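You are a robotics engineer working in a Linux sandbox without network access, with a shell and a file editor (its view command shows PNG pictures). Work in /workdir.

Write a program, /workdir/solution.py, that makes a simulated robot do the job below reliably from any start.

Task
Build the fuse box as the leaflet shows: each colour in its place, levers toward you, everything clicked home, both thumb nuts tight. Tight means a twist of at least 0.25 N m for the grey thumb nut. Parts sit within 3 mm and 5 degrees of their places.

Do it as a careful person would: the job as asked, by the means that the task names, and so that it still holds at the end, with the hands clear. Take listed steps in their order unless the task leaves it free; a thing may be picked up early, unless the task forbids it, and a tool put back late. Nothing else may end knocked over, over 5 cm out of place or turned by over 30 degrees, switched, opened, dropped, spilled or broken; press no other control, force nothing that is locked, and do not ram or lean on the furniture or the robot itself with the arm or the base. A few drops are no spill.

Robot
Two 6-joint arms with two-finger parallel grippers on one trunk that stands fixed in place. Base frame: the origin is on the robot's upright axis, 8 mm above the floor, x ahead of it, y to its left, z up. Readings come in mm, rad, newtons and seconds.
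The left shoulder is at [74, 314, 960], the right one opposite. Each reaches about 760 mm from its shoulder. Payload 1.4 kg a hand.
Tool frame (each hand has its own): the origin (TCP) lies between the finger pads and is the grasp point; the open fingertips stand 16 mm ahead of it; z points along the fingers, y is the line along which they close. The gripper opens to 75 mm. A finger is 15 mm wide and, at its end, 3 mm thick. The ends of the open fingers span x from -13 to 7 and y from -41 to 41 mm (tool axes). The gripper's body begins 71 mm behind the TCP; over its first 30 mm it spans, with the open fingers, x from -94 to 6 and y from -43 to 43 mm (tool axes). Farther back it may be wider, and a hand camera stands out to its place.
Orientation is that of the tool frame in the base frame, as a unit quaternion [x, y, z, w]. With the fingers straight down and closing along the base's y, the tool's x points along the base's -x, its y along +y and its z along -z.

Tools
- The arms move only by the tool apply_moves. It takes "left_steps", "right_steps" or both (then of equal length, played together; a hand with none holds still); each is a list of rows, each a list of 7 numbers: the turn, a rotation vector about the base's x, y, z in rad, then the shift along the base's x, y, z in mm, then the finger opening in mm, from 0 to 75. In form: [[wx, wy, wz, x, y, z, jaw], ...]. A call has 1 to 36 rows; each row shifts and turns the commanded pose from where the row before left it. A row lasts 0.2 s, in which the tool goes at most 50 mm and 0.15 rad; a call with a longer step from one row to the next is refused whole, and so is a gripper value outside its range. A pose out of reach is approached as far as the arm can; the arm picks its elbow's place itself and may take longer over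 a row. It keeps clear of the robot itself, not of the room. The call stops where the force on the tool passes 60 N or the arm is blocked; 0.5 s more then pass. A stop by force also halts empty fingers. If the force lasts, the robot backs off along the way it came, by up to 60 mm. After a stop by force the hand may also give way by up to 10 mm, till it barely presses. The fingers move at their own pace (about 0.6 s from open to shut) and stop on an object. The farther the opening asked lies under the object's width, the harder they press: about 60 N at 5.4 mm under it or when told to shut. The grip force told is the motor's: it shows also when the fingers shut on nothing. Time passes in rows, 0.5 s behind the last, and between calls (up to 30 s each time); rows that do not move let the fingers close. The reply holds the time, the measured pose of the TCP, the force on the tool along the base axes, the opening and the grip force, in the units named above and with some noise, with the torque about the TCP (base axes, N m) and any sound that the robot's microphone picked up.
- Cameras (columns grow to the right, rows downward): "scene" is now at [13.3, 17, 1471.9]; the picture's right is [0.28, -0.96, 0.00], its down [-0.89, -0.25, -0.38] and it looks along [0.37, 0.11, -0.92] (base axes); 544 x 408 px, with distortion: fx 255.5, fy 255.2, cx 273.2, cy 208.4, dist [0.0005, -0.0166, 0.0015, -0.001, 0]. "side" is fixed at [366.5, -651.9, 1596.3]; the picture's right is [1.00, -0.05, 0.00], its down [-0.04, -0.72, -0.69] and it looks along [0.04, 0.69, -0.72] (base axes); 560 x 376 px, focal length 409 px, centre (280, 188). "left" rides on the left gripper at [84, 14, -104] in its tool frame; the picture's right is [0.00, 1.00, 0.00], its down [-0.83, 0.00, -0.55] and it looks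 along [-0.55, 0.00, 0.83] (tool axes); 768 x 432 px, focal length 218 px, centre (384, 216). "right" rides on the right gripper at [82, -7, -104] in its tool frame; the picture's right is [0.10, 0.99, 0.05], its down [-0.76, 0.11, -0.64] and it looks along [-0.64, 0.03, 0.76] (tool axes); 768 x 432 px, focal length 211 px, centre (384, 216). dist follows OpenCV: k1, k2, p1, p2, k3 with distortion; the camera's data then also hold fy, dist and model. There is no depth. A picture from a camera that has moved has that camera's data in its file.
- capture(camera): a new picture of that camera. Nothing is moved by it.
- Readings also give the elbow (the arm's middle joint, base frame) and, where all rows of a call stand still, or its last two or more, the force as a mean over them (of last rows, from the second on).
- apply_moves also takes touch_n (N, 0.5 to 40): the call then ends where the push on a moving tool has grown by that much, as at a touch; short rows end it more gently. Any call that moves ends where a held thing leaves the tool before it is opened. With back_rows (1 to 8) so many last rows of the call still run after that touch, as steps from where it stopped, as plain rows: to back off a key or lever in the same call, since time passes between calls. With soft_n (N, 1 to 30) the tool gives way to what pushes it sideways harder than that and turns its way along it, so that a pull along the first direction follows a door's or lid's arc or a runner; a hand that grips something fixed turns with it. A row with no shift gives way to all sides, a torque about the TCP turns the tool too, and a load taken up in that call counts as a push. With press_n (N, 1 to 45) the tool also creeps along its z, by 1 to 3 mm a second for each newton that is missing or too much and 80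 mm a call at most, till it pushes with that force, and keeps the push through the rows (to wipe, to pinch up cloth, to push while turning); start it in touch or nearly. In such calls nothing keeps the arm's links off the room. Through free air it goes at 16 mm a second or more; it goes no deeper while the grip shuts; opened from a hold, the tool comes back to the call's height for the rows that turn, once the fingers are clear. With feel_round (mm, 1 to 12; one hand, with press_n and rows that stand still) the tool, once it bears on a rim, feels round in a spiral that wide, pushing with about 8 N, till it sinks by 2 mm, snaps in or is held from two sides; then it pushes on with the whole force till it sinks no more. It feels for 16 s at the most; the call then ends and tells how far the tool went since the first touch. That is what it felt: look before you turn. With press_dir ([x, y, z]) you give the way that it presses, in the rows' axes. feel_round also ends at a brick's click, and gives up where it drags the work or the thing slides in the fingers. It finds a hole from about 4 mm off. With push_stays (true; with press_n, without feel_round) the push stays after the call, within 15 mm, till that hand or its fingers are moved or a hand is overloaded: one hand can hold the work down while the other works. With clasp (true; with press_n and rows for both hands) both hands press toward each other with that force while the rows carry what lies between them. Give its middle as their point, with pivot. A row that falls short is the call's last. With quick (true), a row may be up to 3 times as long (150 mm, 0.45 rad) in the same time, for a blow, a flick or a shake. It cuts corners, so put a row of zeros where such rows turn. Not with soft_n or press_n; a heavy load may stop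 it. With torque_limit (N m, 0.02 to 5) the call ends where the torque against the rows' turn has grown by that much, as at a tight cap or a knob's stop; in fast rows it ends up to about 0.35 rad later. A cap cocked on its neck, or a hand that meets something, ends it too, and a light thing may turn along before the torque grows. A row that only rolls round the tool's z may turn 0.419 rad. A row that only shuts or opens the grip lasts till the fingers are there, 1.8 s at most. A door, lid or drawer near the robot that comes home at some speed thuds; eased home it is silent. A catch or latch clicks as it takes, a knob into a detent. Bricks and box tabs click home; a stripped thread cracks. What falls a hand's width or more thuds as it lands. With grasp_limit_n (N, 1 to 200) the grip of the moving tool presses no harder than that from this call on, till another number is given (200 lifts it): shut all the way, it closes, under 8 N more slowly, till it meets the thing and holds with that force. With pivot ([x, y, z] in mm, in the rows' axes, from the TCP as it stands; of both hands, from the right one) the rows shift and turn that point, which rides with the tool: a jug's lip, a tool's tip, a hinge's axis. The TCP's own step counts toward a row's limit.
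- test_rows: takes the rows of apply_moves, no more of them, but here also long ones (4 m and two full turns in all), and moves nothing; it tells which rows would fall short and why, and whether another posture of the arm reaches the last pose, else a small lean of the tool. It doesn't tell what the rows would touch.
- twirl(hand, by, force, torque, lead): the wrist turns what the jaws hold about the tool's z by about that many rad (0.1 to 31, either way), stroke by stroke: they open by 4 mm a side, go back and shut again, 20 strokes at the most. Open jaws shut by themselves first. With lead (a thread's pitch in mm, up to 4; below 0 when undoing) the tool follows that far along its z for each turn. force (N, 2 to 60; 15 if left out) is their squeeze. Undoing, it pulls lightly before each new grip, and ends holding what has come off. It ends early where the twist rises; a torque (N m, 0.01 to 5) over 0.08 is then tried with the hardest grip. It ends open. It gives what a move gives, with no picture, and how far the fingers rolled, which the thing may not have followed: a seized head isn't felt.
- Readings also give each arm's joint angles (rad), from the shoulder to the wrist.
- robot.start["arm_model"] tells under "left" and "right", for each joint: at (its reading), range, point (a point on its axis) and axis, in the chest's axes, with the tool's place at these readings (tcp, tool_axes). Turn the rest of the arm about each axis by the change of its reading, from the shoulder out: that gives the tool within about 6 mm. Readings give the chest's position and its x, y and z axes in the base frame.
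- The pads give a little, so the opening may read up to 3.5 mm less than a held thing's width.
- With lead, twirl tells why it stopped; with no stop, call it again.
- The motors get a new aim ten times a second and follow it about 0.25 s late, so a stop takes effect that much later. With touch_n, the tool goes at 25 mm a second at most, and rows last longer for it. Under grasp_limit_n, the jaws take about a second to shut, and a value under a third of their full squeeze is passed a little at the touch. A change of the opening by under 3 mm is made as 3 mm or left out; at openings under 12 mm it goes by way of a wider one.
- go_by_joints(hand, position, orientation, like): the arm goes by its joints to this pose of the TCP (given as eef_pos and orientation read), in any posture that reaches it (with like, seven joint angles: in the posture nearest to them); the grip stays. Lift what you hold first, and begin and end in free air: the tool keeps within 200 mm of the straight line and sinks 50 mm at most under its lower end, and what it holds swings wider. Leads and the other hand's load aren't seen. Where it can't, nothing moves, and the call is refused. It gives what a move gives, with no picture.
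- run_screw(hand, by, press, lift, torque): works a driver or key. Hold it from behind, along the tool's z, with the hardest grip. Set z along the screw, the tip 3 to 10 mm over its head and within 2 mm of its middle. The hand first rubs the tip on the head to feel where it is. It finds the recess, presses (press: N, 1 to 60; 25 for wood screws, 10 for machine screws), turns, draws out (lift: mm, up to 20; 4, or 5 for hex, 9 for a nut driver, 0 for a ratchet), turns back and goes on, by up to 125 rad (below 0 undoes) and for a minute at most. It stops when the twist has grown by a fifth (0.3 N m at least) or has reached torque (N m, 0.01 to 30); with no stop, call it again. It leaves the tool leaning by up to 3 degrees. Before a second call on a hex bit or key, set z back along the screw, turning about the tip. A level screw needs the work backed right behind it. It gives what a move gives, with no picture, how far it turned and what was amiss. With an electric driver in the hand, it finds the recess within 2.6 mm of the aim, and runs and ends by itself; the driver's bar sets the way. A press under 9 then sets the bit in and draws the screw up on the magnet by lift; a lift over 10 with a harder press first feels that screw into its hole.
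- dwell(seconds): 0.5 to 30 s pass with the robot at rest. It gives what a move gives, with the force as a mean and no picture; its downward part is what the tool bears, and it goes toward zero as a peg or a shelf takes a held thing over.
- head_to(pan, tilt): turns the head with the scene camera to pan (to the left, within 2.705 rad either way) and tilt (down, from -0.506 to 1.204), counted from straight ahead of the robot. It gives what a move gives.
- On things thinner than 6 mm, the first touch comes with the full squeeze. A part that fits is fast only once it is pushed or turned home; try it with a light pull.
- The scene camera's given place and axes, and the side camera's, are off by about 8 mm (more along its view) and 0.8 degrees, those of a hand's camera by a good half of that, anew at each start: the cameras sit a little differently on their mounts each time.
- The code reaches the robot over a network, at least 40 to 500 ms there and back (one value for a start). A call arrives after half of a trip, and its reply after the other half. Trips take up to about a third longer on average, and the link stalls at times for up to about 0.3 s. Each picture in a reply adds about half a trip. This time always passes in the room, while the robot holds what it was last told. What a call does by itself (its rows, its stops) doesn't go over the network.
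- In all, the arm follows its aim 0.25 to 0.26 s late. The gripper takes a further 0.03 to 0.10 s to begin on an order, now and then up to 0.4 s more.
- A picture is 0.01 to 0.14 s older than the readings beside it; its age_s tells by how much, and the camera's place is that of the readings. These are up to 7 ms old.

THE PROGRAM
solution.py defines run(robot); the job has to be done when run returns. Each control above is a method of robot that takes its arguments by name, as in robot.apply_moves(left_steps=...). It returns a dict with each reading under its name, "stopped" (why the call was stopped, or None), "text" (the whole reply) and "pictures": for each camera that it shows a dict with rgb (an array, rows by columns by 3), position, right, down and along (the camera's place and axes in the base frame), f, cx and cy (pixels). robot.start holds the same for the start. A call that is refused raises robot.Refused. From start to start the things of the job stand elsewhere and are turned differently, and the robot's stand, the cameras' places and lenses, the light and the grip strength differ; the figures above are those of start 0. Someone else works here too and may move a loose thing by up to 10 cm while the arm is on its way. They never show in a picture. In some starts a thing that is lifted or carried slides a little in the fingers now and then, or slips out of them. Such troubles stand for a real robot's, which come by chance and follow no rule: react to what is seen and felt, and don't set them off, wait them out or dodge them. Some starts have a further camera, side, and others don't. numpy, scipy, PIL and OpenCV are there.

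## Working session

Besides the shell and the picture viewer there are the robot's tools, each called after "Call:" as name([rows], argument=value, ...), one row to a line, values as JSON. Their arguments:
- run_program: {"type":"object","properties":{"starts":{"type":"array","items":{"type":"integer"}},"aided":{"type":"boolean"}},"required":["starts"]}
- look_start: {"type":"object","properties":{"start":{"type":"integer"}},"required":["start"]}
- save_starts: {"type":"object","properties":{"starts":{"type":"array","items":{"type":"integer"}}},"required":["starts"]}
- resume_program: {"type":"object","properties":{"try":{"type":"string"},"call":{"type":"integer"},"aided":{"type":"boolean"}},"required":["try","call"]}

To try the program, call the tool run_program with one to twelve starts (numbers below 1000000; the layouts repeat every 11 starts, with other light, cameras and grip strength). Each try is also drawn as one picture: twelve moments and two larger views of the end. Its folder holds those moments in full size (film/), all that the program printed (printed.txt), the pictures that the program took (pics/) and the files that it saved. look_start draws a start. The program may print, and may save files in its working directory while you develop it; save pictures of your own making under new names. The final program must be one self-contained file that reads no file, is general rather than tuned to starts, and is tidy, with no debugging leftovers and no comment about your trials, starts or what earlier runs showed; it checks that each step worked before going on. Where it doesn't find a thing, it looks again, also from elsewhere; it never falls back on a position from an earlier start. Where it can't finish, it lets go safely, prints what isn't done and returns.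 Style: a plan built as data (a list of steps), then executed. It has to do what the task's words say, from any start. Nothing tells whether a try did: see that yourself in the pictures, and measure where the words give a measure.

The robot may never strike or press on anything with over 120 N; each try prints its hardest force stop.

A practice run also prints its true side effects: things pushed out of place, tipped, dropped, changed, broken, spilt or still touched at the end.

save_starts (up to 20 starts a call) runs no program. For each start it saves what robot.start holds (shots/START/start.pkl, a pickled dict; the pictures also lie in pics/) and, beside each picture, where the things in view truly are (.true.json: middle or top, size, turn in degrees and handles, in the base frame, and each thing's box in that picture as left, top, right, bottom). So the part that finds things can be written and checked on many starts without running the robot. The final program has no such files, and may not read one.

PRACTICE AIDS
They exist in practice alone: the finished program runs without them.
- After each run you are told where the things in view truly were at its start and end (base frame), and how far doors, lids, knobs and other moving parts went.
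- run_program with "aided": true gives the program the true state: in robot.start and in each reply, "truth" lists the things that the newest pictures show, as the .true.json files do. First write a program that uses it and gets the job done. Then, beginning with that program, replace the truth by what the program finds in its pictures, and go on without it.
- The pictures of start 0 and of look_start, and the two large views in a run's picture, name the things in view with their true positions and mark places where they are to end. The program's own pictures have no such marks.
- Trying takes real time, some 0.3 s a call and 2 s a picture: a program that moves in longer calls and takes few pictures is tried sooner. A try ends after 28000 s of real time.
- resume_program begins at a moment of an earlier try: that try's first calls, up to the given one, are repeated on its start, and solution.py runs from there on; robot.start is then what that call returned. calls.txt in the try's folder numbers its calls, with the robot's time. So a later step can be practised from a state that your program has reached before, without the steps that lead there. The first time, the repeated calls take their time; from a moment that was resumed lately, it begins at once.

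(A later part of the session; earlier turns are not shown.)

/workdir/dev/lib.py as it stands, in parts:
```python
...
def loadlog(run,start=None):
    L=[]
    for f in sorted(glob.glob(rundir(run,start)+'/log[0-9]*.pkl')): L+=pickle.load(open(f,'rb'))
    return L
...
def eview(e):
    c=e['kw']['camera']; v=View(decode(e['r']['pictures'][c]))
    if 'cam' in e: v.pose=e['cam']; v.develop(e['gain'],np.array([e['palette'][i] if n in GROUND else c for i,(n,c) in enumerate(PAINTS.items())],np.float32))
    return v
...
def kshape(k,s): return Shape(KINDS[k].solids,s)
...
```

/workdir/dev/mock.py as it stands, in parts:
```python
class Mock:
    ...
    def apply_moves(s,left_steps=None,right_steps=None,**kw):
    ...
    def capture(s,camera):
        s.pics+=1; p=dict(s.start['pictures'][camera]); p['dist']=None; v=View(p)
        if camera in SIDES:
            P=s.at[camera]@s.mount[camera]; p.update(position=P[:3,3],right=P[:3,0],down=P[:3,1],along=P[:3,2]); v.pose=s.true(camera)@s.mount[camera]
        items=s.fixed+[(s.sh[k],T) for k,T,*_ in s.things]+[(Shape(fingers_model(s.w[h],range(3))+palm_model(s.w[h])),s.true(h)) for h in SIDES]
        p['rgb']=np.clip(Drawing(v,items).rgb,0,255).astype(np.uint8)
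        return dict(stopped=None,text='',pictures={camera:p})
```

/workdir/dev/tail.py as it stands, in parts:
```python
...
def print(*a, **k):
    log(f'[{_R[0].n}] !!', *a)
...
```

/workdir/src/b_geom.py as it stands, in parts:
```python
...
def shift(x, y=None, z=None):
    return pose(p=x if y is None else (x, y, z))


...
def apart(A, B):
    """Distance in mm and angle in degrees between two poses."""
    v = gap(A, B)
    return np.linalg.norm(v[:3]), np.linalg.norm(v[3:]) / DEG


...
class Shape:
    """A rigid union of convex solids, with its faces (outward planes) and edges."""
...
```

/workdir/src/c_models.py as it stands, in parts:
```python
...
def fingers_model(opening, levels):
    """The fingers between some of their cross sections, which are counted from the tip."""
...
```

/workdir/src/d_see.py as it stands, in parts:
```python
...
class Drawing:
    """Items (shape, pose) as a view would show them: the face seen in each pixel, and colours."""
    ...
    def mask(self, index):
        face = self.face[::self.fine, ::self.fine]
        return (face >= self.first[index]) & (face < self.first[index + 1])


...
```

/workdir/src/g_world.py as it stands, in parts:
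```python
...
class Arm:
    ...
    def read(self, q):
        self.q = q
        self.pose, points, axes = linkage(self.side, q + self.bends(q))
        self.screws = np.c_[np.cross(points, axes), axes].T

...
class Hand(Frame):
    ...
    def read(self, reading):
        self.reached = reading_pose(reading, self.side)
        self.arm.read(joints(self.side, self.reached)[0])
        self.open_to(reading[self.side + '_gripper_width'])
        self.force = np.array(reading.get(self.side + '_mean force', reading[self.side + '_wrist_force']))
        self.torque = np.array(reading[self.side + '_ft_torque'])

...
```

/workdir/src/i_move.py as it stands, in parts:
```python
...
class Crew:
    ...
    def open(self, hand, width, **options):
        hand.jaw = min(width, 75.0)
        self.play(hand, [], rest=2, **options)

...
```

Call:
resume_program(try="019_start31", call=122, aided=true)

```text
start 31: the program ran to its end; ended at 252 s after 8 calls; force stops 0; side effects: fb grommet1 is still touched; picture: runs/021_start31/film.png
truly, at the start (base frame, mm): cable grommet middle [460.0, -110.0, 749.0], turned -40.0 degrees; cable grommet middle [460.0, -175.0, 749.0], turned -36.0 degrees; brown comb busbar middle [628.0, 208.0, 744.0], turned -76.0 degrees; blue comb busbar middle [690.0, 209.0, 739.0], turned -84.0 degrees; fuse box cover middle [634.0, -35.0, 769.0], turned 101.0 degrees; green earth bar middle [457.0, -30.0, 748.0], turned 102.0 degrees; residual current switch middle [567.0, 587.0, 757.0], turned 179.0 degrees; twenty amp breaker middle [502.0, 445.0, 775.0], turned -78.0 degrees; sixteen amp breaker middle [387.0, 358.0, 775.0], turned -87.0 degrees; ten amp breaker middle [485.0, 487.0, 774.0], turned -97.0 degrees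; sixteen amp breaker middle [494.0, 383.0, 775.0], turned -56.0 degrees; twenty amp breaker middle [372.0, 482.0, 775.0], turned -81.0 degrees; ten amp breaker middle [392.0, 423.0, 774.0], turned 78.0 degrees; sixteen amp breaker middle [365.0, 512.0, 775.0], turned -82.0 degrees; two amp breaker middle [359.0, 571.0, 774.0], turned 113.0 degrees; night rate contactor middle [463.0, 537.0, 773.0], turned 104.0 degrees
truly, at the end (base frame, mm): cable grommet middle [342.0, 8.0, 764.0], turned 40.0 degrees; cable grommet middle [546.0, 268.0, 756.0], turned 100.0 degrees; brown comb busbar middle [628.0, 208.0, 744.0], turned -76.0 degrees; blue comb busbar middle [690.0, 209.0, 739.0], turned -84.0 degrees; fuse box cover middle [634.0, -35.0, 769.0], turned 101.0 degrees; green earth bar middle [457.0, -30.0, 748.0], turned 102.0 degrees; residual current switch middle [567.0, 587.0, 757.0], turned 179.0 degrees; twenty amp breaker middle [502.0, 445.0, 775.0], turned -78.0 degrees; sixteen amp breaker middle [387.0, 358.0, 775.0], turned -87.0 degrees; ten amp breaker middle [485.0, 487.0, 774.0], turned -97.0 degrees; sixteen amp breaker middle [494.0, 383.0, 775.0], turned -56.0 degrees; twenty amp breaker middle [372.0, 482.0, 775.0], turned -81.0 degrees; ten amp breaker middle [392.0, 423.0, 774.0], turned 78.0 degrees; sixteen amp breaker middle [365.0, 512.0, 775.0], turned -82.0 degrees; two amp breaker middle [359.0, 571.0, 774.0], turned 113.0 degrees; night rate contactor middle [463.0, 537.0, 773.0], turned 104.0 degrees
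[347.9, -2.6, 749.7] [-2.1, -2.6, 7.5]
pressed and widened [339.0, 8.0, 761.0] 0; shaken [342.0, 8.0, 764.0] 0;
```

```bash
cd /workdir && cat > solution.py <<'EOF'
import numpy as np
from scipy.spatial.transform import Rotation
def run(robot):
    S = {}
    def see(tag):
        r = robot.capture(camera='right')
        t = S['t'] = [t for t in r['truth'] if 'grommet' in t['name'] and t['centre'][0] < 420][0]
        print(tag, t['centre'][2], t['tilt'], end='; ')
        return t['centre'][2] > 748
    def mv(rows, **k):
        r = robot.apply_moves(right_steps=[[float(x) for x in row] for row in rows], **k); S['r'] = r; return r
    R = Rotation.from_quat(mv([[0]*6+[19.3]])['right_orientation']).as_matrix(); see('')
    off = np.array(S['r']['right_eef_pos']) - S['t']['centre']
    for force in [20]*14 + [200]*16:
        d = off + S['t']['centre'] - S['r']['right_eef_pos']; z = (751.5 - S['r']['right_eef_pos'][2]) / 3
        mv([[0,0,0,d[0],d[1],0,24]]+[[0,0,0,0,0,z,24]]*3+[[0]*6+[24]]); mv([[0]*7]*2, grasp_limit_n=force); w0 = S['r']['right_gripper_width']
        mv([[0,0,0,0,0,20,0]]*2+[[0,0,.13,0,-42,0,0]]*4+[[0,0,-.13,0,42,0,0]]*4+[[0]*7]*10+[[0,0,0,0,0,-11,0]]*4+[[0,0,0,0,0,4,0]]); w1 = S['r']['right_gripper_width']
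        mv([[0]*6+[20]]*3+[[0,0,0,0,0,7.5,20]]*3)
        if see(f'{force} {w0} {w1}'): break
    else: return
    for name, ax in (('pitch', R[:, 1]), ('pitch-', -R[:, 1]), ('cant', R[:, 0]), ('cant-', -R[:, 0])):
        mv([[*(ax*.13),0,0,0,30]]*4+[[0,0,0,0,0,-5,30]]*6+[[0]*6+[30]]*2); print(S['r']['right_wrist_force'], end='')
        mv([[0,0,0,0,0,10,30]]*3+[[*(-ax*.13),0,0,0,30]]*4)
        if not see(name): break
EOF
```

```text
(no output)
```

Call:
resume_program(try="019_start31", call=63, aided=true)

```text
start 31: the program crashed; ended at 169 s after 28 calls; force stops 0; side effects: none; picture: runs/022_start31/film.png
truly, at the start (base frame, mm): cable grommet middle [460.0, -110.0, 749.0], turned -40.0 degrees; cable grommet middle [460.0, -175.0, 749.0], turned -36.0 degrees; brown comb busbar middle [628.0, 208.0, 744.0], turned -76.0 degrees; blue comb busbar middle [690.0, 209.0, 739.0], turned -84.0 degrees; fuse box cover middle [634.0, -35.0, 769.0], turned 101.0 degrees; green earth bar middle [457.0, -30.0, 748.0], turned 102.0 degrees; residual current switch middle [567.0, 587.0, 757.0], turned 179.0 degrees; twenty amp breaker middle [502.0, 445.0, 775.0], turned -78.0 degrees; sixteen amp breaker middle [387.0, 358.0, 775.0], turned -87.0 degrees; ten amp breaker middle [485.0, 487.0, 774.0], turned -97.0 degrees; sixteen amp breaker middle [494.0, 383.0, 775.0], turned -56.0 degrees; twenty amp breaker middle [372.0, 482.0, 775.0], turned -81.0 degrees; ten amp breaker middle [392.0, 423.0, 774.0], turned 78.0 degrees; sixteen amp breaker middle [365.0, 512.0, 775.0], turned -82.0 degrees; two amp breaker middle [359.0, 571.0, 774.0], turned 113.0 degrees; night rate contactor middle [463.0, 537.0, 773.0], turned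 104.0 degrees
truly, at the end (base frame, mm): cable grommet middle [460.0, -110.0, 749.0], turned -40.0 degrees; cable grommet middle [391.0, -83.0, 740.0], turned 170.0 degrees; brown comb busbar middle [628.0, 208.0, 744.0], turned -76.0 degrees; blue comb busbar middle [690.0, 209.0, 739.0], turned -84.0 degrees; fuse box cover middle [634.0, -35.0, 769.0], turned 101.0 degrees; green earth bar middle [457.0, -30.0, 748.0], turned 102.0 degrees; residual current switch middle [567.0, 587.0, 757.0], turned 179.0 degrees; twenty amp breaker middle [502.0, 445.0, 775.0], turned -78.0 degrees; sixteen amp breaker middle [387.0, 358.0, 775.0], turned -87.0 degrees; ten amp breaker middle [485.0, 487.0, 774.0], turned -97.0 degrees; sixteen amp breaker middle [494.0, 383.0, 775.0], turned -56.0 degrees; twenty amp breaker middle [372.0, 482.0, 775.0], turned -81.0 degrees; ten amp breaker middle [392.0, 423.0, 774.0], turned 78.0 degrees; sixteen amp breaker middle [365.0, 512.0, 775.0], turned -82.0 degrees; two amp breaker middle [359.0, 571.0, 774.0], turned 113.0 degrees; night rate contactor middle [463.0, 537.0, 773.0], turned 104.0 degrees
 740.0 0; 20 10.6 10.6 740.0 0; 20 0.0 0.0 740.0 0; 20 10.6 10.6 740.0 0; 20 10.8 10.8 740.0 0; 20 10.8 10.6 740.0 0; Traceback (most recent call last):
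  File "<frozen runpy>", line 203, in _run_module_as_main
  File "<frozen runpy>", line 88, in _run_code
  File "solution.py", line 16, in run
    mv([[0,0,0,d[0],d[1],0,24]]+[[0,0,0,0,0,z,24]]*3+[[0]*6+[24]]); mv([[0]*7]*2, grasp_limit_n=force); w0 = S['r']['right_gripper_width']
    ~~^^^^^^^^^^^^^^^^^^^^^^^^^^^^^^^^^^^^^^^^^^^^^^^^^^^^^^^^^^^^
  File "solution.py", line 11, in mv
    r = robot.apply_moves(right_steps=[[float(x) for x in row] for row in rows], **k); S['r'] = r; return r
           ~~~~~~~~~~~~^^
Refused: row 1 steps farther than a row can; nothing moved
```

```bash
cd /workdir && ./q "
for st in (23,24,25,27,28,29,31):
    L=[e for e in loadlog(19,st) if e['n']<330]; S={}; out=[]
    for e in L:
        if e['name']!='apply_moves': continue
        r,kw=e['r'],e['kw']; h='left' if 'left_steps' in kw else 'right'; w=r[h+'_gripper_width']
        if kw.get('grasp_limit_n') and 9<w<12.5: S[h]=[w]; out.append((e['n'],round(r[h+'_grasp_force']),S[h]))
        elif h in S and kw[h+'_steps'][-1][6]==0:
            if w!=S[h][-1]: S[h].append(w)
        else: S.pop(h,0)
    print(st,round(cap(L,99)['scale']*11.2,1),out)
"
```

```text
23 11.5 [(56, 58, [11.0, 10.9]), (90, 58, [11.0, 10.9]), (114, 58, [11.0]), (160, 58, [11.4, 11.2, 11.0, 10.9])]
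24 11.4 [(51, 61, [10.9]), (74, 60, [10.9]), (113, 60, [10.9]), (135, 60, [10.9]), (171, 60, [10.9])]
25 10.8 [(52, 52, [10.3]), (100, 52, [10.3]), (160, 52, [10.6, 10.3])]
27 10.7 [(51, 60, [10.3, 10.1]), (164, 60, [10.1]), (284, 61, [10.3, 10.1, 10.3])]
28 11.5 [(50, 51, [11.2]), (73, 51, [11.2]), (98, 52, [11.2]), (172, 51, [11.2]), (231, 51, [11.2])]
29 10.7 [(51, 54, [10.4, 10.1]), (167, 54, [10.4, 10.1])]
31 10.9 [(51, 54, [10.6, 10.3]), (73, 54, [10.3]), (108, 54, [10.6, 10.3]), (205, 54, [10.3])]
```

```bash
cd /workdir && cat > solution.py <<'EOF'
import numpy as np
from scipy.spatial.transform import Rotation
def run(robot):
    S = {}; rng = np.random.default_rng(0)
    def see():
        r = robot.capture(camera='right')
        t = S['t'] = min([t for t in r['truth'] if 'grommet' in t['name']], key=lambda t: np.linalg.norm(np.array(t['centre']) - S['r']['right_eef_pos']))
        return t['centre'][2] > 752
    def mv(rows, **k):
        r = robot.apply_moves(right_steps=[[float(x) for x in row] for row in rows], **k); S['r'] = r; return r
    def rot(): return Rotation.from_quat(S['r']['right_orientation']).as_matrix()
    def yaw(): return np.degrees(np.arctan2(rot()[1, 0], rot()[0, 0]))
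    mv([[0]*6+[19.3]]); see(); y0 = yaw() - S['t']['yaw']
    off = np.array(S['r']['right_eef_pos']) - S['t']['centre']
    for i, force in enumerate([25]*45 + [200]*70):
        d = (off + S['t']['centre'] - S['r']['right_eef_pos'] + rng.normal(size=3)) / 3; z = (751.5 + rng.normal() - S['r']['right_eef_pos'][2]) / 3
        a = np.radians((y0 + S['t']['yaw'] - yaw() + 90) % 180 - 90); n = int(abs(a) / .14) + 1
        mv([[0,0,a/n,0,0,0,24]]*n+[[0,0,0,d[0],d[1],0,24]]*3+[[0,0,0,0,0,z,24]]*3+[[0]*6+[24]]); mv([[0]*7]*2, grasp_limit_n=force); w0 = S['r']['right_gripper_width']
        mv([[0,0,0,0,0,20,0]]*2+[[0,0,.13,0,-42,0,0]]*2+[[0,0,-.13,0,42,0,0]]*2+[[0]*7]*3+[[0,0,0,0,0,-11.5,0]]*4+[[0]*7]*3+[[0,0,0,0,0,4,0]]+[[0]*7]*2)
        mv([[0]*6+[19.3]]*3+[[0,0,0,0,0,7.5,19.3]]*3)
        stuck = see(); print('S' if stuck else '.' if 9 < w0 < 12 else 'x', end='')
        if stuck: break
    else: return
    print(i, force); R = rot()
    for name, ax in (('pitch', R[:, 1]), ('pitch-', -R[:, 1]), ('cant', R[:, 0]), ('cant-', -R[:, 0])):
        mv([[*(ax*.13),0,0,0,30]]*4+[[0,0,0,0,0,-5,30]]*6+[[0]*6+[30]]*2); print(S['r']['right_wrist_force'], end='')
        mv([[0,0,0,0,0,10,30]]*3+[[*(-ax*.13),0,0,0,30]]*4)
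        stuck = see(); print(name, S['t']['centre'], S['t']['tilt'])
        if not stuck: break
EOF
```

```text
(no output)
```

Call:
resume_program(try="019_start31", call=63, aided=true)

```text
start 31: the program ran to its end; ended at 181 s after 25 calls; force stops 0; side effects: none; picture: runs/023_start31/film.png
truly, at the start (base frame, mm): cable grommet middle [460.0, -110.0, 749.0], turned -40.0 degrees; cable grommet middle [460.0, -175.0, 749.0], turned -36.0 degrees; brown comb busbar middle [628.0, 208.0, 744.0], turned -76.0 degrees; blue comb busbar middle [690.0, 209.0, 739.0], turned -84.0 degrees; fuse box cover middle [634.0, -35.0, 769.0], turned 101.0 degrees; green earth bar middle [457.0, -30.0, 748.0], turned 102.0 degrees; residual current switch middle [567.0, 587.0, 757.0], turned 179.0 degrees; twenty amp breaker middle [502.0, 445.0, 775.0], turned -78.0 degrees; sixteen amp breaker middle [387.0, 358.0, 775.0], turned -87.0 degrees; ten amp breaker middle [485.0, 487.0, 774.0], turned -97.0 degrees; sixteen amp breaker middle [494.0, 383.0, 775.0], turned -56.0 degrees; twenty amp breaker middle [372.0, 482.0, 775.0], turned -81.0 degrees; ten amp breaker middle [392.0, 423.0, 774.0], turned 78.0 degrees; sixteen amp breaker middle [365.0, 512.0, 775.0], turned -82.0 degrees; two amp breaker middle [359.0, 571.0, 774.0], turned 113.0 degrees; night rate contactor middle [463.0, 537.0, 773.0], turned 104.0 degrees
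truly, at the end (base frame, mm): cable grommet middle [460.0, -110.0, 749.0], turned -40.0 degrees; cable grommet middle [356.0, 5.0, 740.0], turned 130.0 degrees; brown comb busbar middle [628.0, 208.0, 744.0], turned -76.0 degrees; blue comb busbar middle [690.0, 209.0, 739.0], turned -84.0 degrees; fuse box cover middle [634.0, -35.0, 769.0], turned 101.0 degrees; green earth bar middle [457.0, -30.0, 748.0], turned 102.0 degrees; residual current switch middle [567.0, 587.0, 757.0], turned 179.0 degrees; twenty amp breaker middle [502.0, 445.0, 775.0], turned -78.0 degrees; sixteen amp breaker middle [387.0, 358.0, 775.0], turned -87.0 degrees; ten amp breaker middle [485.0, 487.0, 774.0], turned -97.0 degrees; sixteen amp breaker middle [494.0, 383.0, 775.0], turned -56.0 degrees; twenty amp breaker middle [372.0, 482.0, 775.0], turned -81.0 degrees; ten amp breaker middle [392.0, 423.0, 774.0], turned 78.0 degrees; sixteen amp breaker middle [365.0, 512.0, 775.0], turned -82.0 degrees; two amp breaker middle [359.0, 571.0, 774.0], turned 113.0 degrees; night rate contactor middle [463.0, 537.0, 773.0], turned 104.0 degrees
...S3 25
[-4.2, 3.1, 8.1]pitch [356.0, 5.0, 740.0] 0
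```

```bash
cd /workdir && python3 - <<'EOF'
s=open('solution.py').read()
s=s.replace("[25]*45 + [200]*70","[25]*25 + [200]*25 + [25]*25")
s=s.replace("[[0,0,0,0,0,-11.5,0]]*4+[[0]*7]*3+[[0,0,0,0,0,4,0]]","[[0,0,0,0,0,-11.5 if i<50 else -10,0]]*4+[[0]*7]*3+[[0,0,0,0,0,4*(i<50),0]]")
s=s[:s.index("        if stuck: break")]+'''        if i % 25 == 24: print()
        if not stuck: continue
        ax = rot()[:, 1]
        for name, rows in (('t', [[0,0,0,0,0,-7.5,19.3]]*3+[[*(ax*.1),0,0,0,19.3]]*3+[[0]*6+[19.3]]+[[*(-ax*.1),0,0,7.5,19.3]]*3),
                           ('p', [[*(ax*.13),0,0,0,30]]*4+[[0,0,0,0,0,-5,30]]*6+[[0]*6+[30]]*2+[[0,0,0,0,0,10,30]]*3+[[*(-ax*.13),0,0,0,30]]*4)):
            mv(rows); stuck = see(); print(name, end='')
            if not stuck: break
        else: return print('!')
'''
open('solution.py','w').write(s)
EOF
```

```text
(no output)
```

Call:
resume_program(try="019_start31", call=63, aided=true)

```text
start 31: the program ran to its end; ended at 897 s after 377 calls; force stops 0; side effects: none; picture: runs/024_start31/film.png
truly, at the start (base frame, mm): cable grommet middle [460.0, -110.0, 749.0], turned -40.0 degrees; cable grommet middle [460.0, -175.0, 749.0], turned -36.0 degrees; brown comb busbar middle [628.0, 208.0, 744.0], turned -76.0 degrees; blue comb busbar middle [690.0, 209.0, 739.0], turned -84.0 degrees; fuse box cover middle [634.0, -35.0, 769.0], turned 101.0 degrees; green earth bar middle [457.0, -30.0, 748.0], turned 102.0 degrees; residual current switch middle [567.0, 587.0, 757.0], turned 179.0 degrees; twenty amp breaker middle [502.0, 445.0, 775.0], turned -78.0 degrees; sixteen amp breaker middle [387.0, 358.0, 775.0], turned -87.0 degrees; ten amp breaker middle [485.0, 487.0, 774.0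], turned -97.0 degrees; sixteen amp breaker middle [494.0, 383.0, 775.0], turned -56.0 degrees; twenty amp breaker middle [372.0, 482.0, 775.0], turned -81.0 degrees; ten amp breaker middle [392.0, 423.0, 774.0], turned 78.0 degrees; sixteen amp breaker middle [365.0, 512.0, 775.0], turned -82.0 degrees; two amp breaker middle [359.0, 571.0, 774.0], turned 113.0 degrees; night rate contactor middle [463.0, 537.0, 773.0], turned 104.0 degrees
truly, at the end (base frame, mm): cable grommet middle [460.0, -110.0, 749.0], turned -40.0 degrees; cable grommet middle [299.0, -39.0, 738.0], turned 109.0 degrees; brown comb busbar middle [628.0, 208.0, 744.0], turned -76.0 degrees; blue comb busbar middle [690.0, 209.0, 739.0], turned -84.0 degrees; fuse box cover middle [634.0, -35.0, 769.0], turned 101.0 degrees; green earth bar middle [457.0, -30.0, 748.0], turned 102.0 degrees; residual current switch middle [567.0, 587.0, 757.0], turned 179.0 degrees; twenty amp breaker middle [502.0, 445.0, 775.0], turned -78.0 degrees; sixteen amp breaker middle [387.0, 358.0, 775.0], turned -87.0 degrees; ten amp breaker middle [485.0, 487.0, 774.0], turned -97.0 degrees; sixteen amp breaker middle [494.0, 383.0, 775.0], turned -56.0 degrees; twenty amp breaker middle [372.0, 482.0, 775.0], turned -81.0 degrees; ten amp breaker middle [392.0, 423.0, 774.0], turned 78.0 degrees; sixteen amp breaker middle [365.0, 512.0, 775.0], turned -82.0 degrees; two amp breaker middle [359.0, 571.0, 774.0], turned 113.0 degrees; night rate contactor middle [463.0, 537.0, 773.0], turned 104.0 degrees
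.........................
.........................
xxxxxxxxxxxxxxxxxxxxxxxxx
```

```bash
cd /workdir && ./q "
L=loadlog(19,27); ns=caps(L,803,810)[-2:]+[817,826]; at(L,ns,None,75,250,4,model=True)
for n in ns:
    e=cap(L,n); H=e['hands']['right'][0]; k,T,a,b,h=[t for t in e['things'] if t[4]][0]; c=apply(T,[0,0,35]); t=min((t for t in e['r']['truth'] if 'sixteen' in t['name']),key=lambda t:np.linalg.norm(t['centre']-c)); print(n,fmt(inv(T)@H),round(b,2),'est tilt',np.degrees(np.arccos(T[2,2])).round(),'true',t['tilt'],(t['centre']-c).round())
"
```

```text
807 [6.5, -0.0, 60.1] [0.2, -163.0, -0.0] 0.33 est tilt 0.0 true 0 [-11. -10.  -1.]
809 [5.5, -0.1, 60.0] [0.2, -139.2, -0.2] 0.45 est tilt 24.0 true 1 [-7. -0. -0.]
817 [5.7, -0.1, 59.6] [0.4, -139.3, -0.5] 0.23 est tilt 4.0 true 27 [-6. -2.  5.]
826 [6.3, -0.1, 60.6] [1.1, -163.2, -0.7] 0.34 est tilt 25.0 true 25 [ -7. -12.   0.]
```

View /workdir/v/a.png

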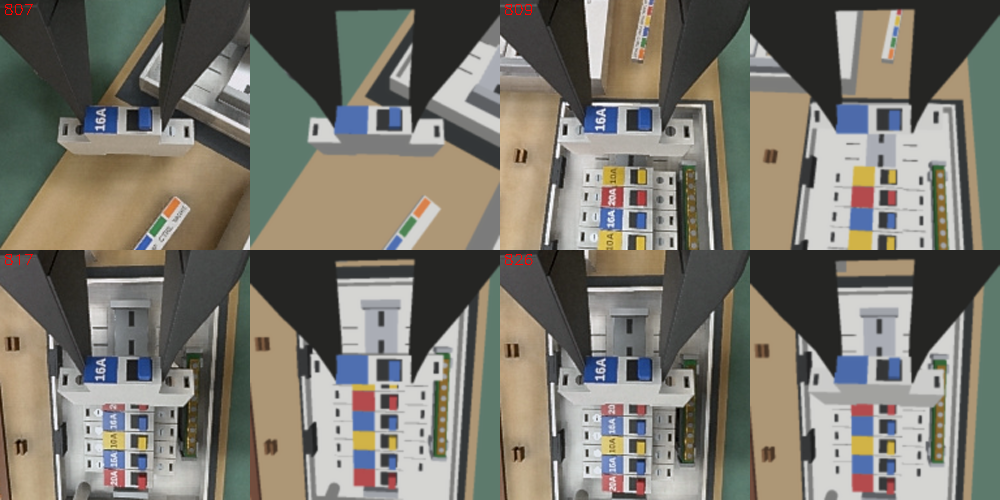

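```bash
cd /workdir && grep -n "class View" -A48 src/d_see.py | grep -v '^\d*-$' | cut -d- -f2- | cut -c1-150 | head -60; cat > /tmp/t3.py <<'EOF'
def detail(rgb):
    x=np.log(rgb+25); return cv2.GaussianBlur(x,None,0.8)-cv2.GaussianBlur(x,None,2.0)
A=[]
for st in (23,24,25,27,28,29,31):
    L=loadlog(19,st); prev={}
    for e in L:
        if 'things' not in e: continue
        c=e['kw']['camera']; H=[t for t in e['things'] if t[4]==c]
        if not H: prev.pop(c,0); continue
        k,T,n,u,h=H[0]; rel=inv(e['hands'][c][0])@T; v=eview(e); D=detail(v.rgb); sh=kshape(k,e['scale'])
        m=cv2.erode(Drawing(v,[(sh,T),(Shape(fingers_model(e['hands'][c][1],range(3))),e['hands'][c][0])],fine=1).mask(0).astype(np.uint8),np.ones((5,5)))>0
        if c in prev and prev[c][0]==k:
            _,rel0,D0,m0,n0,u0,H0=prev[c]; d,a=apart(inv(rel0)@shift(PAD_MIDDLE),inv(rel)@shift(PAD_MIDDLE)); x,y=D0[m0].ravel(),D[m0].ravel(); ncc=x@y/np.sqrt((x@x)*(y@y)+1e-9)
            far=apart(H0,e['hands'][c][0])[0]>60
            if far: A.append((k if k not in ROW else 'brk',ncc))
            if d>2.5 or a>5: print(st,e['n'],k,f'{d:.0f}mm {a:.0f}deg ncc{ncc:.2f} {n0}/{u0:.2f}>{n}/{u:.2f}','far'*int(far),end=' | ')
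        prev[c]=(k,rel,D,m,n,u,e['hands'][c][0])
print()
for k in {a for a,b in A}: print(k,np.percentile([b for a,b in A if a==k],[0,10,25,50,90]).round(2))
EOF
./q "exec(open('/tmp/t3.py').read())"
```

```text
6:class View:
    """A picture without distortion and the pose of its camera (x right, y down, z ahead)."""

    def __init__(self, picture):
        rgb = np.asarray(picture['rgb'])
        self.f, self.centre = picture['f'], np.array([picture['cx'], picture['cy']])
        if picture.get('dist') is not None:
            cx, cy = self.centre - 0.5
            given = np.array([[self.f, 0, cx], [0, picture.get('fy', self.f), cy], [0, 0, 1]])
            plain = np.array([[self.f, 0, cx], [0, self.f, cy], [0, 0, 1]])
            rgb = cv2.undistort(rgb, given, np.asarray(picture['dist'], float), None, plain)
        self.rgb = rgb.astype(np.float32)
        self.palette = np.array(list(PAINTS.values()), np.float32)
        self.size = np.array(rgb.shape[1::-1])
        axes = np.c_[picture['right'], picture['down'], picture['along']]
        self.told = pose(Rotation.from_matrix(axes).as_matrix(), picture['position'])
        self.pose = self.told

    def develop(self, gain, palette):
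        self.rgb, self.palette = np.minimum(self.rgb * gain, 255 * gain.min()), palette

    def pixels(self, local):
        return local[..., :2] / np.maximum(local[..., 2:], 1e-3) * self.f + self.centre

    def project(self, points):
        return self.pixels(apply(inv(self.pose), points))

    def shows(self, point):
        local = apply(inv(self.pose), point)
        return local[2] > 30 and (abs(self.pixels(local) - self.centre) < self.size * 0.55).all()

    def on_level(self, pixels, z):
        """Where the rays through these pixels meet the level z."""
        flat = (np.asarray(pixels, float) - self.centre) / self.f
        ray = np.concatenate([flat, np.ones_like(flat[..., :1])], -1) @ self.pose[:3, :3].T
        return self.pose[:3, 3] + ray * (z - self.pose[2, 3]) / np.minimum(ray[..., 2:], -1e-3)

    def window(self, items, margin):
        """The part of the picture that holds the items, as two corners."""
        local = np.vstack([apply(inv(self.pose) @ T, shape.corners) for shape, T in items])
        pixels = self.pixels(local)
        low = np.clip(np.floor(pixels.min(0) - margin), 0, self.size - 2)
        high = np.clip(np.ceil(pixels.max(0) + margin), low + 2, self.size)
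        return low.astype(int), high.astype(int)


class Drawing:
    """Items (shape, pose) as a view would show them: the face seen in each pixel, and colours."""

24 1697 nut 12mm 6deg ncc0.98 66/0.18>72/0.24  | 24 1777 nut 15mm 1deg ncc0.64 70/0.18>64/0.29  | 27 809 blue 4mm 24deg ncc0.90 239/0.33>171/0.45 far | 27 826 blue 4mm 22deg ncc0.96 132/0.26>229/0.34  | 27 1427 cover 3mm 4deg ncc0.00 1266/0.53>1292/0.56 far | 27 1795 nut 4mm 13deg ncc0.75 68/0.16>57/0.21 far | 27 1817 nut 5mm 179deg ncc0.63 64/0.08>91/0.18 far | 
nut [-0.17  0.63  0.69  0.74  0.91]
brown busbar [0.28 0.29 0.31 0.34 0.42]
grommet [0.35 0.54 0.65 0.72 0.83]
earth bar [-0.09  0.05  0.28  0.61  0.78]
cover [0.   0.48 0.69 0.8  0.92]
brk [-0.3   0.54  0.71  0.83  0.96]
strip [0.89 0.91 0.92 0.93 0.96]
switch [0.48 0.58 0.66 0.69 0.88]
blue busbar [-0.23 -0.1   0.1   0.44  0.71]grep: warning: stray \ before d
```

```bash
cd /workdir && ./q "
L=loadlog(19,24); tcalls(L,1668,1700,'zzz'); print(); tcalls(L,1821,1841,'zzz'); ns=[1560,1600,1668,1677,1686,1697,1821,1831,1840]; at(L,ns,None,45,200,6,model=True)
" | cut -c1-260
```

```text
1668 capl est[-114.4,51.4,98.1][-0.0,0.1,-0.2] 68/0.16 b0.01 | [141,714,-97]F[0,1,0]
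1670 capr est[-113.5,51.4,98.9][-0.1,-0.7,-0.1] 27/0.31 b0.38
1671 capl est[-113.8,51.4,99.0][-0.0,-0.6,-0.1] 68/0.16 b0.01
1672 capr est[-113.5,51.4,99.2][-0.0,-1.0,-0.2] 28/0.32 b0.38
1673 capl est[-113.6,51.4,99.2][0.0,-1.0,-0.2] 68/0.15 b0.01 | [0,0,-4]F[2,0,1] | [0,0,-4]F[1,0,1] | [0,0,-4]F[1,0,3] | [0,0,-4]F[-2,0,8] | [0,0,0]F[-3,2,8]
1679 capr est[-111.5,52.1,90.4][-0.3,-1.5,-0.3] 25/0.12 b0.43
1680 capl est[-112.9,52.7,91.9][-0.1,-1.6,-0.1] 68/0.16 b0.00 | [0,0,8]F[-3,1,0]
1682 capl est[-112.1,54.0,94.1][0.2,-2.0,-0.1] 69/0.18 b0.00 | [2,-2,-2]F[0,1,0]
1684 capr est[-111.9,54.4,93.7][0.1,-2.5,-0.2] 26/0.23 b0.43
1685 capl est[-112.3,54.0,93.8][0.1,-2.4,-0.0] 68/0.17 b0.00 | [3,-2,-2]F[-4,-1,-1] | [0,-1,0]F[-4,0,0]
1688 capr est[-111.2,57.5,91.8][-0.2,-0.3,0.1] 27/0.21 b0.48
1689 capl est[-111.2,57.3,92.2][-0.1,-0.2,0.2] 68/0.19 b0.30 | [0,0,-1]F[-4,0,0] | [0,0,0]F[2,2,4] | [0,0,-4]F[4,2,8] | [0,0,0]F[-3,1,7]
1694 capr est[-110.9,57.3,91.0][0.1,-0.3,-0.3] 26/0.23 b0.44
1695 capl est[-110.5,57.2,91.7][0.3,-0.1,0.0] 66/0.18 b0.00 | [0,0,8]F[0,1,-1]
1697 capl est[-102.2,56.0,103.0][0.0,-6.3,-0.1] 72/0.24 b0.00 | [2,-8,9]F[3,6,-1]
1699 capr est[-102.1,55.9,102.5][-0.1,-6.3,-0.2] 26/0.08 b0.43
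1700 capl est[-102.1,55.9,102.8][0.0,-6.6,-0.1] 73/0.24 b0.00


1821 capl est[108.1,51.6,102.5][-0.1,0.0,-60.0] 58/0.35 b0.34 | [5,-1,0]F[-5,3,-1] | [0,0,-8]F[-4,2,0] | [352,425,-32]F[-4,0,1]
1825 capr est[110.3,55.7,92.9][-0.2,0.0,-60.2] 18/0.31 b0.05
1826 capl est[110.7,55.0,92.9][-0.4,-0.2,-60.1] 58/0.38 b0.33
1827 capr est[110.6,55.3,93.4][-0.3,-0.1,-60.1] 18/0.38 b0.05
1828 capl est[110.6,55.2,93.4][-0.3,-0.2,-60.1] 58/0.38 b0.35 | [0,0,-4]F[-4,3,0] | [0,0,-4]F[0,0,1] | [0,0,-4]F[3,-2,2] | [0,0,-1]F[4,-3,2] | [0,0,-1]F[3,-3,3]
1834 capr est[111.0,57.5,83.5][0.1,0.0,-60.1] 17/0.29 b0.02
1835 capl est[111.1,56.8,83.9][0.1,-0.3,-60.1] 61/0.39 b0.34 | [-352,-425,31]F[1,-2,0] | [0,0,0]F[3,-2,1] w34.2 | [0,0,10]F[-2,2,-1] | [0,0,17]F[-6,5,-1]
1840 capl b0.38 | [-1,13,1]F[0,-1,2]
```

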